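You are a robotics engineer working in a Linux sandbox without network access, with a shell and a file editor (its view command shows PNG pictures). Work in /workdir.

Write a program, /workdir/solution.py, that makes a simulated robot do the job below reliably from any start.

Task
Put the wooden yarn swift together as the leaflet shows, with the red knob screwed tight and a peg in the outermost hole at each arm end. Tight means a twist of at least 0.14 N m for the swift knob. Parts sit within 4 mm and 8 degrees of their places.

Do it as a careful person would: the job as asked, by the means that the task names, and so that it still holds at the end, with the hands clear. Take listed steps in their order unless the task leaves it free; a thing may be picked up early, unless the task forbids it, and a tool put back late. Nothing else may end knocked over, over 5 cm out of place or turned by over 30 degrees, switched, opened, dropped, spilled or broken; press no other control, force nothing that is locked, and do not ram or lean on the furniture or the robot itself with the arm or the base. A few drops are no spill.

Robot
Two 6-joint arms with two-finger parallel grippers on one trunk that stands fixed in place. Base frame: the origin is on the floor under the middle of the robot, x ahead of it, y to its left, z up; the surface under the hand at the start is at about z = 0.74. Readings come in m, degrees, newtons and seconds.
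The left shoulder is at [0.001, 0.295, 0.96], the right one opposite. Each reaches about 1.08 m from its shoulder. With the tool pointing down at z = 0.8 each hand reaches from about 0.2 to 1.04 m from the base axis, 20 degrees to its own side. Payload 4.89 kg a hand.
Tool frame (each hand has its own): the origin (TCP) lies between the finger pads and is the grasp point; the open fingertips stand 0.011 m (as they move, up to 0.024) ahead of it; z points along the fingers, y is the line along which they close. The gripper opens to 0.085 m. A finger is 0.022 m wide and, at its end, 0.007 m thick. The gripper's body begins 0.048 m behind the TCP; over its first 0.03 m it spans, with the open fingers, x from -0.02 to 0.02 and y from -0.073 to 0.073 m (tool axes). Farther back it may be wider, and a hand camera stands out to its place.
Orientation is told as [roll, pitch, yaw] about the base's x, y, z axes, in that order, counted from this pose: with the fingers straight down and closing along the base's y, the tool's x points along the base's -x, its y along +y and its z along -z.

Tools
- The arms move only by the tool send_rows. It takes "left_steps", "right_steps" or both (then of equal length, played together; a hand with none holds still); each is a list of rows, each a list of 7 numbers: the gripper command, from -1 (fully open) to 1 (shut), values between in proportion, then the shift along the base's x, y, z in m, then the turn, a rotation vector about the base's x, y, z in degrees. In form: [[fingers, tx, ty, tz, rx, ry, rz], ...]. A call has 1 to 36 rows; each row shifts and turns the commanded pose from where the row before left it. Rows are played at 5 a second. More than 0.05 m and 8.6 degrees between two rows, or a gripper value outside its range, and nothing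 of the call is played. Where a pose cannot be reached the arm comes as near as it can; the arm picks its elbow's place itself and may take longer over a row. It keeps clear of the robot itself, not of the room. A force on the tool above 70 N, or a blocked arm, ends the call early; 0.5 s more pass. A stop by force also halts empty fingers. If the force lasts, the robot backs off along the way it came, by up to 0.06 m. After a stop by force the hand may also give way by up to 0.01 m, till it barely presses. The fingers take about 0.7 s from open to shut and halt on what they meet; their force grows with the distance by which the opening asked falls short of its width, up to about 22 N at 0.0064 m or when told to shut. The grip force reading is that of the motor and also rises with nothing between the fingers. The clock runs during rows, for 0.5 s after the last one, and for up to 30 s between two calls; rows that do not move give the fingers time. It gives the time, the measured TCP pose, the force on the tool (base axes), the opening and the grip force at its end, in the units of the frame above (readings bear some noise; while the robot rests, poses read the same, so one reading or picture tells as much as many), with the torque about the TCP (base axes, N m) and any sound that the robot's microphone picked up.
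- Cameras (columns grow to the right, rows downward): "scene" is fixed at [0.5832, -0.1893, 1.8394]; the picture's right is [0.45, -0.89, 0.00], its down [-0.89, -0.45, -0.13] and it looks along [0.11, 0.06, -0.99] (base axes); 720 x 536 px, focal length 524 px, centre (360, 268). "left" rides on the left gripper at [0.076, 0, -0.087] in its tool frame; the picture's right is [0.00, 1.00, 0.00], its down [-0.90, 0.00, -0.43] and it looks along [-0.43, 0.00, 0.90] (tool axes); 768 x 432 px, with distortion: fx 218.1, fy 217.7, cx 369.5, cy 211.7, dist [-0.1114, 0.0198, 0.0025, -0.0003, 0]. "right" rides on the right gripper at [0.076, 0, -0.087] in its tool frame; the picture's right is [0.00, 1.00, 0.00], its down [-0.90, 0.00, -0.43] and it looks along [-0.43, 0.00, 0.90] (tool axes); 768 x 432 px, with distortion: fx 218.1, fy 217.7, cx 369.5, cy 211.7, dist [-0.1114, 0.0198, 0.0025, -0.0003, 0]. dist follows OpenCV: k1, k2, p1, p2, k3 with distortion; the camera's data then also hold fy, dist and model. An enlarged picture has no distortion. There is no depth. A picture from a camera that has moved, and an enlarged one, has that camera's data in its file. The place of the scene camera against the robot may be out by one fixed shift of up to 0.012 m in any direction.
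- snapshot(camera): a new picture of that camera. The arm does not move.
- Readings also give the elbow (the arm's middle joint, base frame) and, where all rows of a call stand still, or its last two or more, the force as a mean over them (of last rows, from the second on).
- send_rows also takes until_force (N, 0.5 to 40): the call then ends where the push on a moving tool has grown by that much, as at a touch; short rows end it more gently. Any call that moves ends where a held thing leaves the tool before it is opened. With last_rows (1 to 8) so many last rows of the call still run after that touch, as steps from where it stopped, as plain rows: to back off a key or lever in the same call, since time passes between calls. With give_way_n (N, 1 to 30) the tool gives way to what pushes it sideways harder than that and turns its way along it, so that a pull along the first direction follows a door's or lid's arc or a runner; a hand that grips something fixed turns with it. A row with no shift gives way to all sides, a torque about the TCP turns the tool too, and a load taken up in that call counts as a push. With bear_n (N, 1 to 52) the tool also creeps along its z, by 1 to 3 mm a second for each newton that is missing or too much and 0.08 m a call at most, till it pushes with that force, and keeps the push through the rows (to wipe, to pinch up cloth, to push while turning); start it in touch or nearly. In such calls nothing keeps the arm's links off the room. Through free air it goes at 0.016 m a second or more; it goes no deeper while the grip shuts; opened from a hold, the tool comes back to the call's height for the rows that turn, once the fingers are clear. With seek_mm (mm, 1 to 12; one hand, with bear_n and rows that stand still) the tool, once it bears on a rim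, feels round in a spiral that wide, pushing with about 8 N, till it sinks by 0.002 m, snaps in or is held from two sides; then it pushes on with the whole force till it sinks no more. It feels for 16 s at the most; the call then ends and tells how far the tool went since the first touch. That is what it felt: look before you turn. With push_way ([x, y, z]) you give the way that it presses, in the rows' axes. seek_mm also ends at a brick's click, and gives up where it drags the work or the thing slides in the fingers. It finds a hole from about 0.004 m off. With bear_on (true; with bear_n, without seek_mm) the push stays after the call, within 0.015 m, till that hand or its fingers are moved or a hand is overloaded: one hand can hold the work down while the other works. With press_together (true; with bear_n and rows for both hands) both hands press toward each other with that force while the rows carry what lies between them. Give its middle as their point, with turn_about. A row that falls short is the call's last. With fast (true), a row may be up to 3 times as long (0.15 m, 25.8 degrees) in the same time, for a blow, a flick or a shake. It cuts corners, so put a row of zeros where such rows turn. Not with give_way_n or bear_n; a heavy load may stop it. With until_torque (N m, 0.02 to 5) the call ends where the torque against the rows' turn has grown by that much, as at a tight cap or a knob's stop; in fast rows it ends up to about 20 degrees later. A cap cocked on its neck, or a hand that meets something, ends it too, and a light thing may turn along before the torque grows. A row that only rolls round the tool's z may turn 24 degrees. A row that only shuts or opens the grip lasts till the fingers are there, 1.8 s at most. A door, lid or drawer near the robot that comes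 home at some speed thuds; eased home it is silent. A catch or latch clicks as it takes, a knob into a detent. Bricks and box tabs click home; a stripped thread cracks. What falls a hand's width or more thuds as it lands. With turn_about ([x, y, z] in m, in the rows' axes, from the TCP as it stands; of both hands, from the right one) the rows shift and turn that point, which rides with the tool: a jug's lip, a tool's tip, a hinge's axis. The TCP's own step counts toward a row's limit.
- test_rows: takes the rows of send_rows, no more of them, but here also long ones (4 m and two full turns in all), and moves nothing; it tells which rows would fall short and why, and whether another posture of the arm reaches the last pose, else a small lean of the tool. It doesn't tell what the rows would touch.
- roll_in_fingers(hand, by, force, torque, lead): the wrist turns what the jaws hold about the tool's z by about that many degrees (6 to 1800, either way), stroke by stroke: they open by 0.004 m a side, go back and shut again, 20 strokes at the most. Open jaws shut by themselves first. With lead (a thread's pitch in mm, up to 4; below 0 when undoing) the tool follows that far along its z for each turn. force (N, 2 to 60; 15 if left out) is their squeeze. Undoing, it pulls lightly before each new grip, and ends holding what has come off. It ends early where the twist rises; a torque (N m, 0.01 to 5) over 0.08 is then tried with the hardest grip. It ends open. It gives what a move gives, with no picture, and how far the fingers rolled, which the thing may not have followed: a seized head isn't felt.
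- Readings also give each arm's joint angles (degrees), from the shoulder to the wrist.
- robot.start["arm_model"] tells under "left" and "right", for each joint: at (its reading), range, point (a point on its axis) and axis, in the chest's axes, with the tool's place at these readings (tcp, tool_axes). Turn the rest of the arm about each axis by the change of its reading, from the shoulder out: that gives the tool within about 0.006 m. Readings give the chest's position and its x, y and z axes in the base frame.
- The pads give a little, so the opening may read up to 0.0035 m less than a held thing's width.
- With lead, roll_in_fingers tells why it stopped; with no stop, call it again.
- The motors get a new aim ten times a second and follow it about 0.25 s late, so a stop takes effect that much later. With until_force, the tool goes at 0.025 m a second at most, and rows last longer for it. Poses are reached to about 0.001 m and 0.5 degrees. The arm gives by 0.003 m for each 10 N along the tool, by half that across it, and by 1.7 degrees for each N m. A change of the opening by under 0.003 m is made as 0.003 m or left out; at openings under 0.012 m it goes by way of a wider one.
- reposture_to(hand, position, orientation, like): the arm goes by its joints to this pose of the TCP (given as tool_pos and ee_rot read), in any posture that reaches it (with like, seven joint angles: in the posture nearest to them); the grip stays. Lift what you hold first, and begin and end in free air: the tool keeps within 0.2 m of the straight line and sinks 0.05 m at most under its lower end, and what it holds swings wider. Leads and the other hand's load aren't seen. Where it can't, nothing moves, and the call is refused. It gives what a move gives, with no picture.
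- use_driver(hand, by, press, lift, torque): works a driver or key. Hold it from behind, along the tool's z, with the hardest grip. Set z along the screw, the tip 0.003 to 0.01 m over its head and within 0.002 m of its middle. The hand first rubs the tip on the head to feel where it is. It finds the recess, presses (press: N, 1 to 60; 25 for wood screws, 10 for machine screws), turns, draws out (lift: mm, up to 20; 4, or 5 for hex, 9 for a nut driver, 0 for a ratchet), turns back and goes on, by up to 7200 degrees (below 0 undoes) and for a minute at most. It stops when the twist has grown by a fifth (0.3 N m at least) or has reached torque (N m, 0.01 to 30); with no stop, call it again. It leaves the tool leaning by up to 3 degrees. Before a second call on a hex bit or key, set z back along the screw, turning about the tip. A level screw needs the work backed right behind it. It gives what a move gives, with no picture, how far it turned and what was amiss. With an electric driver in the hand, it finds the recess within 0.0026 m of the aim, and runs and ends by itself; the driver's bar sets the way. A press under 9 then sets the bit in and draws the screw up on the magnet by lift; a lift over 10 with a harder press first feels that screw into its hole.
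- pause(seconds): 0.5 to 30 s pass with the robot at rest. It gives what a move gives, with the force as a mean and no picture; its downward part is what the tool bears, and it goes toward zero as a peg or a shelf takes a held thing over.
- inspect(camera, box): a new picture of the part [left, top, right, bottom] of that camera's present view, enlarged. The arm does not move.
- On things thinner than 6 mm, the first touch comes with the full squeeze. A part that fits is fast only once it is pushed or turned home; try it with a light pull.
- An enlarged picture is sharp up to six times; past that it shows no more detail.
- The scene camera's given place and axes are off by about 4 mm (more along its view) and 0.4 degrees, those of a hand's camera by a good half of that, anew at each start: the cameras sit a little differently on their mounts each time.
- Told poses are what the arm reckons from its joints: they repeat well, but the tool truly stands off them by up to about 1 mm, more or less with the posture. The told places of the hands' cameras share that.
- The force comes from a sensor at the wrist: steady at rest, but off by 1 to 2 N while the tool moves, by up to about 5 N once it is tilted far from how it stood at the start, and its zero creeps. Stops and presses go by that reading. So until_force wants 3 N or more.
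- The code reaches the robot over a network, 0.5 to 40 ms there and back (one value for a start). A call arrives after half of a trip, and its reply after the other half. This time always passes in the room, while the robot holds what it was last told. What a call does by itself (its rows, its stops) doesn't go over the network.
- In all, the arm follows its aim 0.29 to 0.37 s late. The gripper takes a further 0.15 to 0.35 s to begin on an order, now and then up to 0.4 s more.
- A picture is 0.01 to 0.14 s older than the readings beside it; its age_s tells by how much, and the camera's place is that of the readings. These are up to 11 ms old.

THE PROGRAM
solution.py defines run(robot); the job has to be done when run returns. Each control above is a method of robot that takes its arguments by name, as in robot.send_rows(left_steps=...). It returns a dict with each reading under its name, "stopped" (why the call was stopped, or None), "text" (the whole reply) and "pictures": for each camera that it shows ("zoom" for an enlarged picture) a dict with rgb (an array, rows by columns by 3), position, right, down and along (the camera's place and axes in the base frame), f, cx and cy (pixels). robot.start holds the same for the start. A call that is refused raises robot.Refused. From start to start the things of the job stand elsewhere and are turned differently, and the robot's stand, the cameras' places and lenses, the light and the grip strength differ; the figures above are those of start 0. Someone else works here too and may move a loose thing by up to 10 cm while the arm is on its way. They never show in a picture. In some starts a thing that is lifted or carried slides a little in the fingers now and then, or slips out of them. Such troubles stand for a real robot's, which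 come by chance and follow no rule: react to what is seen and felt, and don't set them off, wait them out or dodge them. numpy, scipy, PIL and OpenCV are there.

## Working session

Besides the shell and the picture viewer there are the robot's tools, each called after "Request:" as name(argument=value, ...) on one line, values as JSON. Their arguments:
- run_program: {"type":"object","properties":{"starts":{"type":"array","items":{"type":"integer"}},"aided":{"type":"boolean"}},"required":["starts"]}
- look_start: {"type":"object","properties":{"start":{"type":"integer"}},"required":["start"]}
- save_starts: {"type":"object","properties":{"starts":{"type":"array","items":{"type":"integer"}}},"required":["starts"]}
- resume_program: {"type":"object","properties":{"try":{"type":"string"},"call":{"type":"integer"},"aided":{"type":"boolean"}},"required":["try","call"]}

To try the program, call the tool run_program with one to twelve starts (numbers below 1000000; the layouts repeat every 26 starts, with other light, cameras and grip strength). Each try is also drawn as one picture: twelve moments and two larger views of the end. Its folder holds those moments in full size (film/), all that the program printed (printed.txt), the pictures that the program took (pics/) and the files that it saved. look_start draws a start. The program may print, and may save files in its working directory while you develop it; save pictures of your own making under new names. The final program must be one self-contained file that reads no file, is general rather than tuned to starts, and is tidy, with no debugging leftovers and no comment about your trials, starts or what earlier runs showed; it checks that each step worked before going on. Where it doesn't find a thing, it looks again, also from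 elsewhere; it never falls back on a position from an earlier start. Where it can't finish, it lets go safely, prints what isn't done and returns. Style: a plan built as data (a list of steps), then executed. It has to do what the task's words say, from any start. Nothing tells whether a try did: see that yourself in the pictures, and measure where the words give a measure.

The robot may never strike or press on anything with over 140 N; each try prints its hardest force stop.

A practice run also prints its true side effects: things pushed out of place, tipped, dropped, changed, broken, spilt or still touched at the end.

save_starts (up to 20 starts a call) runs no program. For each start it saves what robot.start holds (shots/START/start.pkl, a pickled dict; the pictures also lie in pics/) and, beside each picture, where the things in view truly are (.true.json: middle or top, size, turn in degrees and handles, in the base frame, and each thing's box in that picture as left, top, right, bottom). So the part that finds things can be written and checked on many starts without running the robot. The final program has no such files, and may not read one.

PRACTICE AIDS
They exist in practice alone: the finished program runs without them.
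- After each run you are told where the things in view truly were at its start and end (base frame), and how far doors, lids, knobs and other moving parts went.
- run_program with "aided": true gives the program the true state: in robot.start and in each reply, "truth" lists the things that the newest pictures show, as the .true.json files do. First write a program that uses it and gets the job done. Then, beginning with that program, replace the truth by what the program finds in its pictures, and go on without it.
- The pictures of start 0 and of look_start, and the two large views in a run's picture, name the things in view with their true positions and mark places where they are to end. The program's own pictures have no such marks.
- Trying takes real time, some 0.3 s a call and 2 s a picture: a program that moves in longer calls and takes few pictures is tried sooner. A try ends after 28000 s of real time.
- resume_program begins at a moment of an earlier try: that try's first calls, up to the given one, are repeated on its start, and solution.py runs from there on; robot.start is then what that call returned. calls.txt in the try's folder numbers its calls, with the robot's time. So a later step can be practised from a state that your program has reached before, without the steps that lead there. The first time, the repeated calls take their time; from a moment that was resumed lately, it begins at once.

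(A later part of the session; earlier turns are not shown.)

```bash
cd /workdir && cat src/h_steps.py | sed -n 260,720p; cat src/i_plan.py; cat scratch/p.py
```

```text
                return


# ---------------------------------------------------------------- building

# The twist in N m at which the knob is tight, and how often a step is tried.
TIGHT = 0.14
TRIES = 10

# How near, seen from above, an arm of the swift has to be to a part on the table to keep the fingers from it.
SHADE = 45 * MM

# How far forward and sideways a hand may step, in millimetres, to see past its load.
SIDESTEPS = [(0, 0), (45, 0), (0, 45), (0, -45), (45, 45), (45, -45), (25, 0), (-30, 55), (-30, -55)]


class Worker(Handler):
    """Puts the parts on the swift."""

    def stands_in(self, thing):
        """Whether a part has entered the seat that it was taken to."""
        if thing.seat is None or thing.seated:
            return False
        place = self.place_of(thing.seat)
        square = thing.shape.round or abs(wrap(yaw_of(thing.pose) - yaw_of(place), 180)) < 5
        return square and apart(thing.pose, place) < 7 * MM and slant(thing.pose) < 8 \
            and (thing.pose - place)[2, 3] < thing.seat.entry - 2 * MM

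    def take_for(self, seat):
        """Pick up a part for a seat: a stray one, else a near one. If no grip suits, it is first laid better."""
        goal = self.place_of(seat)
        things = [thing for thing in self.bench.things if thing.shape is seat.shape and not thing.seated]
        things.sort(key=lambda thing: apart(thing.pose, goal))
        things = [thing for thing in things if not thing.racked][:1] or things
        for _ in range(3):
            way = self.choose_grip(things, goal, loose=False)
            if way:
                way[1].seat = seat
                self.take(*way)
                return way[0]
            things = things[:1]
            self.lay_aside(things[0], goal)
        raise Trouble(f"the {things[0].name} cannot be gripped where it lies")

    def way_to(self, thing):
        """How to grip a part that stands on the swift."""
        way = self.choose_grip([thing], None, loose=False)
        if not way:
            raise thing.doubt("cannot be gripped where it stands")
        return way

    def look_past_load(self, hand, tool, target):
        """Go near a tool pose, to where the camera sees a target point past the held thing."""
        marks = target + np.vstack([ring(9 * MM)[0][::4] * 9 * MM, UP * -8 * MM])
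        ahead = along(bearing(-tool[:3, 0]))
        for forward, sideways in SIDESTEPS:
            pose = shifted(tool, (ahead * forward + np.cross(UP, ahead) * sideways) * MM)
            eye = (pose @ hand.camera)[:3, 3]
            hidden = gripper_shape(hand.width).hides(pose, marks, eye)
            hidden |= hand.held.shape.hides(pose @ hand.hold, marks, eye)
            if not hidden.any() and np.isfinite(hand.strain(pose)) and self.room_on_way(hand, [pose]) > 8 * MM:
                return self.travel(hand, pose)
        self.travel(hand, tool)

    def line_up(self, hand, seat):
        """Bring the held part just over its seat. Returns the tool's pose with the part seated, and the stance."""
        thing, goal = hand.held, self.place_of(seat)
        stance = self.stance_at(hand, thing, goal, hand.hold)
        if stance.pose is None:
            raise Trouble(f"the {thing.name} sits badly in the fingers")
        yaw, clear = yaw_of(stance.pose), seat.entry + seat.notch + BERTH + SLIDE * (thing.shape is PEG)
        mouth = goal[:3, 3] + UP * (seat.entry + seat.notch)
        self.look_past_load(hand, raised(level(*goal[:3, 3], yaw), clear) @ inverse(hand.hold), mouth)
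        if self.measure_hold(hand) < 0.6 and thing.shape is PEG:
            raise Trouble("the peg hangs badly in the fingers")
        _, seen = self.sight_seat(hand, seat)
        yaw += 0 if thing.shape.round else wrap(yaw_of(seen) - yaw, 180)
        tool = level(*seen[:3, 3], yaw) @ inverse(hand.hold)
        hand.move(raised(tool, clear), pace=10 * MM)
        hand.settle(raised(tool, seat.entry + 4 * MM), apply(hand.hold, UP * seat.notch))
        return tool, stance

    def fit_on(self, hand, seat):
        """Lower the held part into its seat, feeling for the hole if need be. Returns as line_up does."""
        for _ in range(3):
            tool, stance = self.line_up(hand, seat)
            left = self.lower(hand, tool, seat.entry, seat.notch)
            for _ in range(2):
                if 5.5 * MM < left < seat.entry + 4 * MM:
                    hand.press([hand.aim] * 3, 5, seek_mm=4)
                    left = self.lower(hand, tool, seat.entry, seat.notch)
            if left < 5.5 * MM:
                return tool, stance
            hand.move(raised(hand.aim, seat.entry + 14 * MM - left), pace=6 * MM)
        raise Trouble(f"the {hand.held.name} does not go into its place")

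    def confirm(self, hand, thing, proud=4.5 * MM):
        """Check with a close-up that a part sits in its seat, and no more than so proud of it."""
        thing.pose = raised(thing.pose, TABLE + thing.seat.height - thing.pose[2, 3])
        pose = self.pose_in_seat(hand, thing, thing.seat, proud)
        if pose is None and thing.shape is PEG:
            pose = self.pose_in_hole(thing, thing.seat, proud)
        if pose is None:
            raise thing.doubt("is not in its place")
        thing.settle_at(pose)

    def twist_in(self, hand, seat):
        """Work a peg into its tight hole by twisting it to and fro: a push hard enough by itself would tip the swift.

        The arm sags under the push, so the peg is leant outward to suit. Returns whether it went all the way in.
        """
        def twisted(yaw):
            return hand.aim @ hand.hold @ level(0, 0, 0, yaw) @ inverse(hand.hold)

        def is_free(yaw):
            pose = twisted(yaw)
            return hand.posture(pose)[0] < 0.996 and self.bench.room(hand, pose, hand.width, hand.held) > 3 * MM

        peg = hand.aim @ hand.hold
        outward = along(bearing((peg - self.bench.one(PIN_FOOT).pose)[:3, 3]))
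        leant = pose_of(peg[:3, 3], turn(np.cross(UP, outward) * 3) @ turn(UP * yaw_of(peg))) @ inverse(hand.hold)
        hand.press(hand.between(hand.aim, leant, MM, 0.5), 6)
        for _ in range(8):
            before = hand.pose[2, 3]
            limits = [[0, *itertools.takewhile(is_free, way * np.array([5, 10, 15]))][-1] for way in (-1, 1)]
            yaws = np.clip((5, 10, 15, 10, 5, 0, -5, -10, -15, -10, -5, 0) * 3, *limits)
            hand.press([twisted(yaw) for yaw in yaws], 6)
            depth = TABLE + seat.height - (hand.pose @ hand.hold)[2, 3]
            if before - hand.pose[2, 3] < 0.5 * MM or depth > 18 * MM:
                break
        return depth > 4 * MM

    def arms_askew(self):
        """How far the arms are turned from their place between the feet."""
        foot, arm = self.bench.one(PIN_FOOT), self.bench.one(LOWER_ARM)
        return wrap(yaw_of(arm.pose) - yaw_of(foot.pose) - arm.seat.yaw, 180) if arm.seated else 0.0

    def arms_at(self, angle):
        """Each arm on the pin, with the pose that it has when the arms are turned so far from their place."""
        return [(arm, arm.pose @ level(0, 0, 0, angle - self.arms_askew()))
                for arm in self.bench.rotor() if not arm.shape.round]

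    def choose_turn(self, angle):
        """The hand, arm and grip with which the arms can be turned to an angle from their place, if they have room."""
        rotor, best = self.bench.rotor(), (np.inf,)
        sweep = [self.arms_at(step) for step in np.linspace(self.arms_askew(), angle, 12)]
        for arm, pose in itertools.chain(*sweep[2:]):
            if self.bench.gap(np.pad(apply(pose, arm.shape.hull()), ((0, 0), (0, 1))), *self.bench.swift()) < 5 * MM:
                return ()
        for hand, stations, yaw in itertools.product(self.hands, zip(*sweep), (0, 180)):
            arm = stations[0][0]
            tool = level(0, 0, 0, yaw) @ bar_grips(arm.shape, [(60, 0)])[0].tool
            path = [raised(pose @ tool, lift) for _, pose in stations for lift in (0, HOVER)]
            cost = max(map(hand.strain, path))
            if cost < best[0] and all(self.bench.room(hand, pose, 45 * MM, *rotor) > 4 * MM for pose in path):
                best = (cost, hand, arm, tool)
        return best[1:]

    def turn_arms(self, angle):
        """Grip an arm near the pin and swing it to an angle from its place. Returns whether there was a way to."""
        way = self.choose_turn(angle)
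        if way:
            hand, arm, tool = way
            hand.opening = 45 * MM
            self.travel(hand, raised(arm.pose @ tool, HOVER))
            _, pin = self.sight_pin(hand, arm.seat)
            hand.settle(raised(arm.pose @ tool, HOVER - 10 * MM), play=0.6 * MM)
            if hand.sink((arm.pose @ tool)[2, 3], 3.5 * MM, 5):
                raise Trouble(f"the fingers met something beside the {arm.name}")
            hand.set_opening(0.0)
            before, path = hand.pose, hand.swing(pin, self.arms_askew() - angle, 2)
            hand.play(path + path[-1:] * 2, until_force=8)
            turned = level(*pin, wrap(yaw_of(hand.pose) - yaw_of(before)))
            self.bench.shift(self.bench.rotor(), level(*pin), turned)
            hand.set_opening(45 * MM)
            hand.move(raised(hand.aim, HOVER), pace=10 * MM)
            self.sight_pin(hand, arm.seat)
        return bool(way)

    def gap_to_arms(self, angle, things):
        """How near, seen from above, the arms come to any of some things that lie lower than they do."""
        hulls = [apply(thing.pose, thing.shape.hull()) for thing in things]
        return min([0.05] + [footprint_gap(arm.shape, pose, hull).min() for arm, pose in self.arms_at(angle)
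                             for hull in hulls if hull[:, 2].max() < pose[2, 3]])

    def strays(self):
        """The small parts that lie about."""
        return [thing for thing in self.bench.things
                if thing.known and thing.shape.round and not (thing.seated or thing.racked)]

    def is_covered(self, thing):
        """Whether an arm keeps the fingers from a part that lies under it."""
        return self.gap_to_arms(self.arms_askew(), [thing]) < SHADE and not self.choose_grip([thing], None, True)

    def uncover(self):
        """Turn the arms so as to bare the table under them. Returns whether that could be done."""
        angles = [angle for angle in (35, -35, 25, -25, 0) if abs(angle - self.arms_askew()) > 20]
        angles.sort(key=lambda angle: -self.gap_to_arms(angle, self.strays()))
        return any(map(self.turn_arms, angles))

    def free_hands(self):
        """Draw the hands out of the work and put what they hold back where it came from, or else aside.

        A peg that has entered its hole is left there, as pulling on it would drag the swift along.
        """
        for hand in self.hands:
            thing = hand.held
            if thing:
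                thing.pose = hand.pose @ hand.hold
            if thing and thing.shape is PEG and self.stands_in(thing):
                self.let_go(hand, hand.width + 14 * MM)
                thing.doubted = True
            elif thing:
                lift = TABLE + PIN.height + 15 * MM - (hand.aim @ hand.hold)[2, 3]
                hand.move(raised(hand.aim, max(0.0, lift)), pace=6 * MM)
                home, thing.taken_from = thing.taken_from, []
                standing, lying = self.spots_for(thing, [hand])
                self.put_down(hand, home + (lying + standing if thing.shape is PEG else standing + lying))
            else:
                hand.set_opening(max(hand.opening, hand.width + 10 * MM))
            hand.move(raised(hand.aim, max(0.0, TABLE + 0.2 - hand.aim[2, 3])), pace=20 * MM)

    def is_astray(self, thing):
        """Whether a loose part lies badly or in the way. Pegs and washers are picked up from wherever they lie."""
        if not thing.known or thing.seated or thing.shape in (RACK, LEAFLET, PEG, WASHER):
            return False
        if not thing.flat:
            return not (thing.shape is KNOB and self.stands_in(thing))
        points = apply(thing.pose, thing.shape.hull())
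        return any(footprint_gap(*bar, points).min() < 10 * MM for bar in outline_at(self.site, thing))

    def recover(self):
        """After some trouble: free the hands, see where everything is now, and put right what lies astray."""
        self.free_hands()
        turned = False
        for _ in range(6):
            missing = self.survey()
            if self.bench.swift():
                self.site = self.bench.one(PIN_FOOT).pose
            for thing in filter(self.stands_in, self.bench.things):
                place = self.place_of(thing.seat)
                if thing.known and thing.shape is not PEG and (thing.pose - place)[2, 3] < 4 * MM:
                    thing.settle_at(level(*place[:3, 3], yaw_of(thing.pose)))
            astray = list(filter(self.is_astray, self.bench.things))
            if not turned and (missing or any(map(self.is_covered, self.strays()))) and self.uncover():
                turned = True
            elif astray:
                self.lay_aside(max(astray, key=lambda thing: apply(thing.pose, thing.shape.middle)[2]))
            else:
                break
        if missing or astray:
            raise Trouble(f"the {(missing + astray)[0].name} is lost or lies badly")
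        if abs(self.arms_askew()) > 8 and self.gap_to_arms(0, self.strays()) > SHADE:
            self.turn_arms(0)

    def carry_out(self, action, details):
        """Do one step of the plan; after trouble, recover and try again, giving things a wider berth."""
        for attempt in range(TRIES):
            self.berth = min(BERTH + attempt * 10 * MM, 45 * MM)
            try:
                if attempt:
                    self.recover()
                return action(self, *details)
            except (Trouble, ValueError, self.robot.Refused) as trouble:
                print(f"Trouble: {trouble}")
        raise Stuck("one step kept going wrong")

    def stand_down(self):
        """Put down whatever is held and take the hands clear."""
        for _ in range(TRIES):
            try:
                self.free_hands()
                for hand in self.hands:
                    self.park(hand)
                return
            except (Trouble, ValueError, self.robot.Refused) as trouble:
                print(f"Trouble: {trouble}")

    # ------------------------------------------------------------ the kinds of step

    def find_parts(self):
        missing = self.survey()
        if missing:
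            raise Stuck(f"the {missing[0].name} is nowhere to be seen")

    def gather(self):
        """Bring the bars that lie too far off within reach."""
        for bar in map(self.bench.one, YAWS):
            if self.is_far(bar):
                self.slide_near(bar)

    def make_room(self):
        """Choose where to build, move aside what lies there, and fetch small parts from where they would be cut off."""
        for site, blockers in choose_site(self.bench, self.hands):
            if all(free_spots(self.bench, self.hands, thing, outline_at(site, thing)) for thing in blockers):
                self.site = site
                for thing in sorted(blockers, key=lambda thing: thing.shape.round):
                    self.lay_aside(thing)
                for thing in filter(self.is_far, map(self.bench.one, (SPACER, KNOB))):
                    self.lay_aside(thing)
                return
        raise Stuck("there is no room to build the swift")

    def set_foot(self):
        foot = self.bench.one(PIN_FOOT)
        if apart(foot.pose, self.site) > 5 * MM or abs(wrap(yaw_of(foot.pose) - yaw_of(self.site), 180)) > 3:
            self.lay(foot, [self.site])
        foot.seated = True

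    def is_filled(self, seat):
        return any(thing.seat == seat for thing in self.bench.swift())

    def put_on(self, seat):
        if not self.bench.swift():
            self.set_foot()
        if not self.is_filled(seat):
            hand = self.take_for(seat)
            thing = hand.held
            _, stance = self.fit_on(hand, seat)
            self.let_go(hand, stance.opening)
            self.confirm(hand, thing)

    def start_knob(self, seat):
        """Set the knob on the pin and give it half a turn under a light push, so that its thread takes."""
        knob = self.bench.one(KNOB)
        if self.is_filled(seat):
            return
        if self.stands_in(knob):
            hand, _, _, stance = way = self.way_to(knob)
            self.grasp(*way)
        else:
            hand = self.take_for(seat)
            tool, stance = self.line_up(hand, seat)
            hand.sink(tool[2, 3], 1.2 * MM)
            if (hand.pose - tool)[2, 3] > seat.entry - 2.5 * MM:
                hand.press([hand.aim] * 3, 4, seek_mm=4)
            if not 4 * MM < (hand.pose - tool)[2, 3] < seat.entry - 2.5 * MM:
                raise Trouble("the knob does not go on the pin")
        angle = min(180, hand.posture(hand.aim)[2] + 160)
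        hand.press(hand.swing((hand.pose @ hand.hold)[:3, 3], angle, 8), 3)
        self.let_go(hand, stance.opening)
        knob.settle_at(level(*knob.pose[:3, 3]))

    def wrench(self, hand):
        """Grip the knob hard and turn it on by small steps. Returns the greatest twist that was felt."""
        slack, twists = hand.twist, []
        hand.set_opening(0.0)
        while len(twists) < 8 and sum(twist > TIGHT * 1.3 for twist in twists) < 2:
            hand.press([hand.aim] * 2 + hand.swing(hand.aim[:3, 3], 4, 1), 2.5)
            twists.append(hand.twist - slack)
        hand.set_opening(50 * MM)
        return sorted(twists)[-2]

    def tighten(self, seat):
        """Run the knob down its thread, twist it tight and check that it has come all the way down."""
        self.start_knob(seat)
        hand, knob, _, _ = way = self.way_to(self.bench.one(KNOB))
        tool = self.approach(*way)
        hand.sink(tool[2, 3], 3.5 * MM, 5)
        for _ in range(6):
            resists = hand.roll(1080)
            hand.move(raised(tool, (hand.pose - tool)[2, 3]))
            if resists and self.wrench(hand) > TIGHT * 1.1:
                hand.move(raised(tool, HOVER), pace=10 * MM)
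                return self.confirm(hand, knob, 3 * MM)
        raise knob.doubt("does not get tight")

    def leave_peg(self, hand, tool, stance, proud):
        """Bring the arm level again by its peg, let go and check the peg."""
        peg = hand.held
        hand.move(tool, pace=3 * MM)
        self.let_go(hand, stance.opening)
        self.confirm(hand, peg, proud)

    def put_peg(self, seats):
        """Fill a hole: one where a peg stands half in, the one across from a lone peg, or else the farthest."""
        for peg in filter(self.stands_in, self.bench.things):
            hand, _, _, stance = way = self.way_to(peg)
            self.grasp(*way)
            self.twist_in(hand, peg.seat)
            tool = level(*peg.pose[:2, 3], TABLE + peg.seat.height, yaw_of(peg.pose)) @ inverse(hand.hold)
            return self.leave_peg(hand, tool, stance, 4 * MM)
        free = [seat for seat in seats if not self.is_filled(seat)]
        seat = max(free, key=lambda seat: self.place_of(seat)[0, 3] - sum(other.on is seat.on for other in free))
        hand = self.take_for(seat)
        for _ in range(3):
            tool, stance = self.line_up(hand, seat)
            if hand.sink(tool[2, 3] - 13 * MM, 1.2 * MM, 3) and self.twist_in(hand, seat):
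                return self.leave_peg(hand, tool, stance, 2.8 * MM)
            hand.move(raised(tool, seat.entry + 14 * MM), pace=4 * MM)
        raise Trouble("the peg does not go into its hole")

    def square_arms(self):
        """The arms turn freely, so the knob or the fingers may have dragged them out of their place."""
        if abs(self.arms_askew()) > 3:
            self.turn_arms(0)
        if abs(self.arms_askew()) > 6:
            raise Trouble("the arms are not midway between the feet")

    def go_over(self, seats):
        """Look at the finished swift once more. A peg that is not where it belongs is put there anew."""
        while not all(map(self.is_filled, seats)):
            self.put_peg(seats)
        self.square_arms()
        if self.check_pegs():
            raise Trouble("a peg is not in its hole")


# ---------------------------------------------------------------- the plan

# A part's seat: the part that carries it, how far out on that, how it is turned against it, the height of its
# underside over the table, how far it travels from entering to sitting, and how deep its notch has to mesh.
Seat = namedtuple("Seat", "shape on out yaw height entry notch")


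def on_pin(shape, height, on=PIN_FOOT, yaw=0, notch=0):
    return Seat(shape, on, 0.0, yaw, height * MM, PIN.height - (height + notch) * MM, notch * MM)


OUTER_HOLES = [Seat(PEG, arm, out * MM, 0, 51 * MM, 16 * MM, 0.0)
               for arm in (LOWER_ARM, UPPER_ARM) for out in (190, -190)]

PLAN = [
    ("find the parts", Worker.find_parts),
    ("check the cameras", Worker.check_cameras),
    ("see where the parts lie now", Worker.find_parts),
    ("gather the parts", Worker.gather),
    ("make room", Worker.make_room),
    ("set out the foot with the pin", Worker.set_foot),
    ("lay the cross foot over it", Worker.put_on, on_pin(CROSS_FOOT, 0, yaw=90, notch=12)),
    ("put on the spacer", Worker.put_on, on_pin(SPACER, 24)),
    ("put on the first washer", Worker.put_on, on_pin(WASHER, 46)),
    ("put on the lower arm", Worker.put_on, on_pin(LOWER_ARM, 49, yaw=45)),
    ("lay the upper arm over it", Worker.put_on, on_pin(UPPER_ARM, 49, on=LOWER_ARM, yaw=90, notch=9)),
    ("put on the second washer", Worker.put_on, on_pin(WASHER, 67)),
    ("set the knob on the pin", Worker.start_knob, on_pin(KNOB, 70.5)),
    ("screw the knob tight", Worker.tighten, on_pin(KNOB, 70.5)),
    *((f"put in the {nth} peg", Worker.put_peg, OUTER_HOLES) for nth in ("first", "second", "third", "fourth")),
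    ("square the arms and check the pegs", Worker.go_over, OUTER_HOLES),
]


def run(robot):
    worker = Worker(robot)
    for index, (_, action, *details) in enumerate(PLAN):
        try:
            worker.carry_out(action, details)
        except Exception as reason:
            print(f"Giving up: {reason}. Not done: " + "; ".join(name for name, *_ in PLAN[index:]))
            break
    else:
        print("The swift is together.")
    worker.stand_down()
import sys,glob,numpy as np
from PIL import Image,ImageDraw
run,cols,size=sys.argv[1],int(sys.argv[2]),int(sys.argv[3]); ims=[]
for n in sys.argv[4:]:
    f=glob.glob(f'/workdir/runs/{run}/pics/{int(n):03d}_*.png')[0]
    im=Image.open(f).convert('RGB'); s=size/max(im.size); im=im.resize((int(im.width*s),int(im.height*s)),Image.LANCZOS)
    ImageDraw.Draw(im).text((4,4),n,fill=(0,255,0)); ims.append(im)
h=max(i.height for i in ims); W=Image.new('RGB',(size*cols,h*((len(ims)+cols-1)//cols)))
for k,i in enumerate(ims): W.paste(i,(k%cols*size,k//cols*h))
W.save('/workdir/scratch/a.png')
```

```bash
cd /workdir && ls runs/080_start112/pics | sed -n 180,330p | tr '\n' ' '; awk '$4=="inspect"||$4=="snapshot"{n++; if($1>=378 && $1<=460) print n, $0}' runs/080_start112/calls.txt
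```

```text
362_zoom.png 378_zoom.json 378_zoom.png 381_zoom.json 381_zoom.png 388_zoom.json 388_zoom.png 389_zoom.json 389_zoom.png 405_zoom.json 405_zoom.png 407_zoom.json 407_zoom.png 414_zoom.json 414_zoom.png 415_zoom.json 415_zoom.png 428_zoom.json 428_zoom.png 430_zoom.json 430_zoom.png 439_zoom.json 439_zoom.png 440_zoom.json 440_zoom.png 453_zoom.json 453_zoom.png 456_zoom.json 456_zoom.png 460_zoom.json 460_zoom.png 462_zoom.json 462_zoom.png 464_zoom.json 464_zoom.png 466_zoom.json 466_zoom.png 474_left.json 474_left.png 475_right.json 475_right.png 476_zoom.json 476_zoom.png 479_zoom.json 479_zoom.png 482_zoom.json 482_zoom.png 484_zoom.json 484_zoom.png 486_zoom.json 486_zoom.png 488_zoom.json 488_zoom.png 491_zoom.json 491_zoom.png 493_zoom.json 493_zoom.png 495_zoom.json 495_zoom.png 497_zoom.json 497_zoom.png 508_zoom.json 508_zoom.png 511_zoom.json 511_zoom.png 515_zoom.json 515_zoom.png 517_zoom.json 517_zoom.png 519_zoom.json 519_zoom.png 521_zoom.json 521_zoom.png 529_left.json 529_left.png 530_right.json 530_right.png 531_zoom.json 531_zoom.png 534_zoom.json 534_zoom.png 538_zoom.json 538_zoom.png 540_zoom.json 540_zoom.png 542_zoom.json 542_zoom.png 544_zoom.json 544_zoom.png 546_zoom.json 546_zoom.png 548_zoom.json 548_zoom.png 550_zoom.json 550_zoom.png 553_zoom.json 553_zoom.png 564_zoom.json 564_zoom.png 567_zoom.json 567_zoom.png 570_zoom.json 570_zoom.png 572_zoom.json 572_zoom.png 574_zoom.json 574_zoom.png 576_zoom.json 576_zoom.png 585_left.json 585_left.png 586_right.json 586_right.png 587_zoom.json 587_zoom.png 590_zoom.json 590_zoom.png 593_zoom.json 593_zoom.png 595_zoom.json 595_zoom.png 597_zoom.json 597_zoom.png 599_zoom.json 599_zoom.png 601_zoom.json 601_zoom.png 603_zoom.json 603_zoom.png 605_zoom.json 605_zoom.png 607_zoom.json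 607_zoom.png 619_zoom.json 619_zoom.png 622_zoom.json 622_zoom.png 625_zoom.json 625_zoom.png 627_zoom.json 627_zoom.png 629_zoom.json 629_zoom.png 631_zoom.json 631_zoom.png 639_left.json 639_left.png 640_right.json 640_right.png 641_zoom.json 641_zoom.png 96 378 1036.1 s inspect
97 380 1040.0 s inspect
98 388 1061.2 s inspect
99 389 1061.3 s inspect
100 402 1104.1 s inspect
101 405 1114.5 s inspect
102 408 1122.4 s inspect
103 410 1125.5 s inspect
104 412 1128.3 s inspect
105 414 1131.4 s inspect
106 422 1149.2 s snapshot
107 423 1149.2 s snapshot
108 424 1151.9 s inspect
109 427 1157.6 s inspect
110 430 1165.4 s inspect
111 432 1168.4 s inspect
112 434 1171.3 s inspect
113 436 1174.9 s inspect
114 438 1179.5 s inspect
115 440 1181.9 s inspect
116 442 1184.3 s inspect
117 444 1194.7 s inspect
118 455 1226.0 s inspect
119 458 1235.8 s inspect
```

```bash
cd /workdir && python scratch/p.py 080_start112 4 400 453 456 460 462 464 466 482 484 486 488 491 493 495 497 508 511
```

```text
(no output)
```

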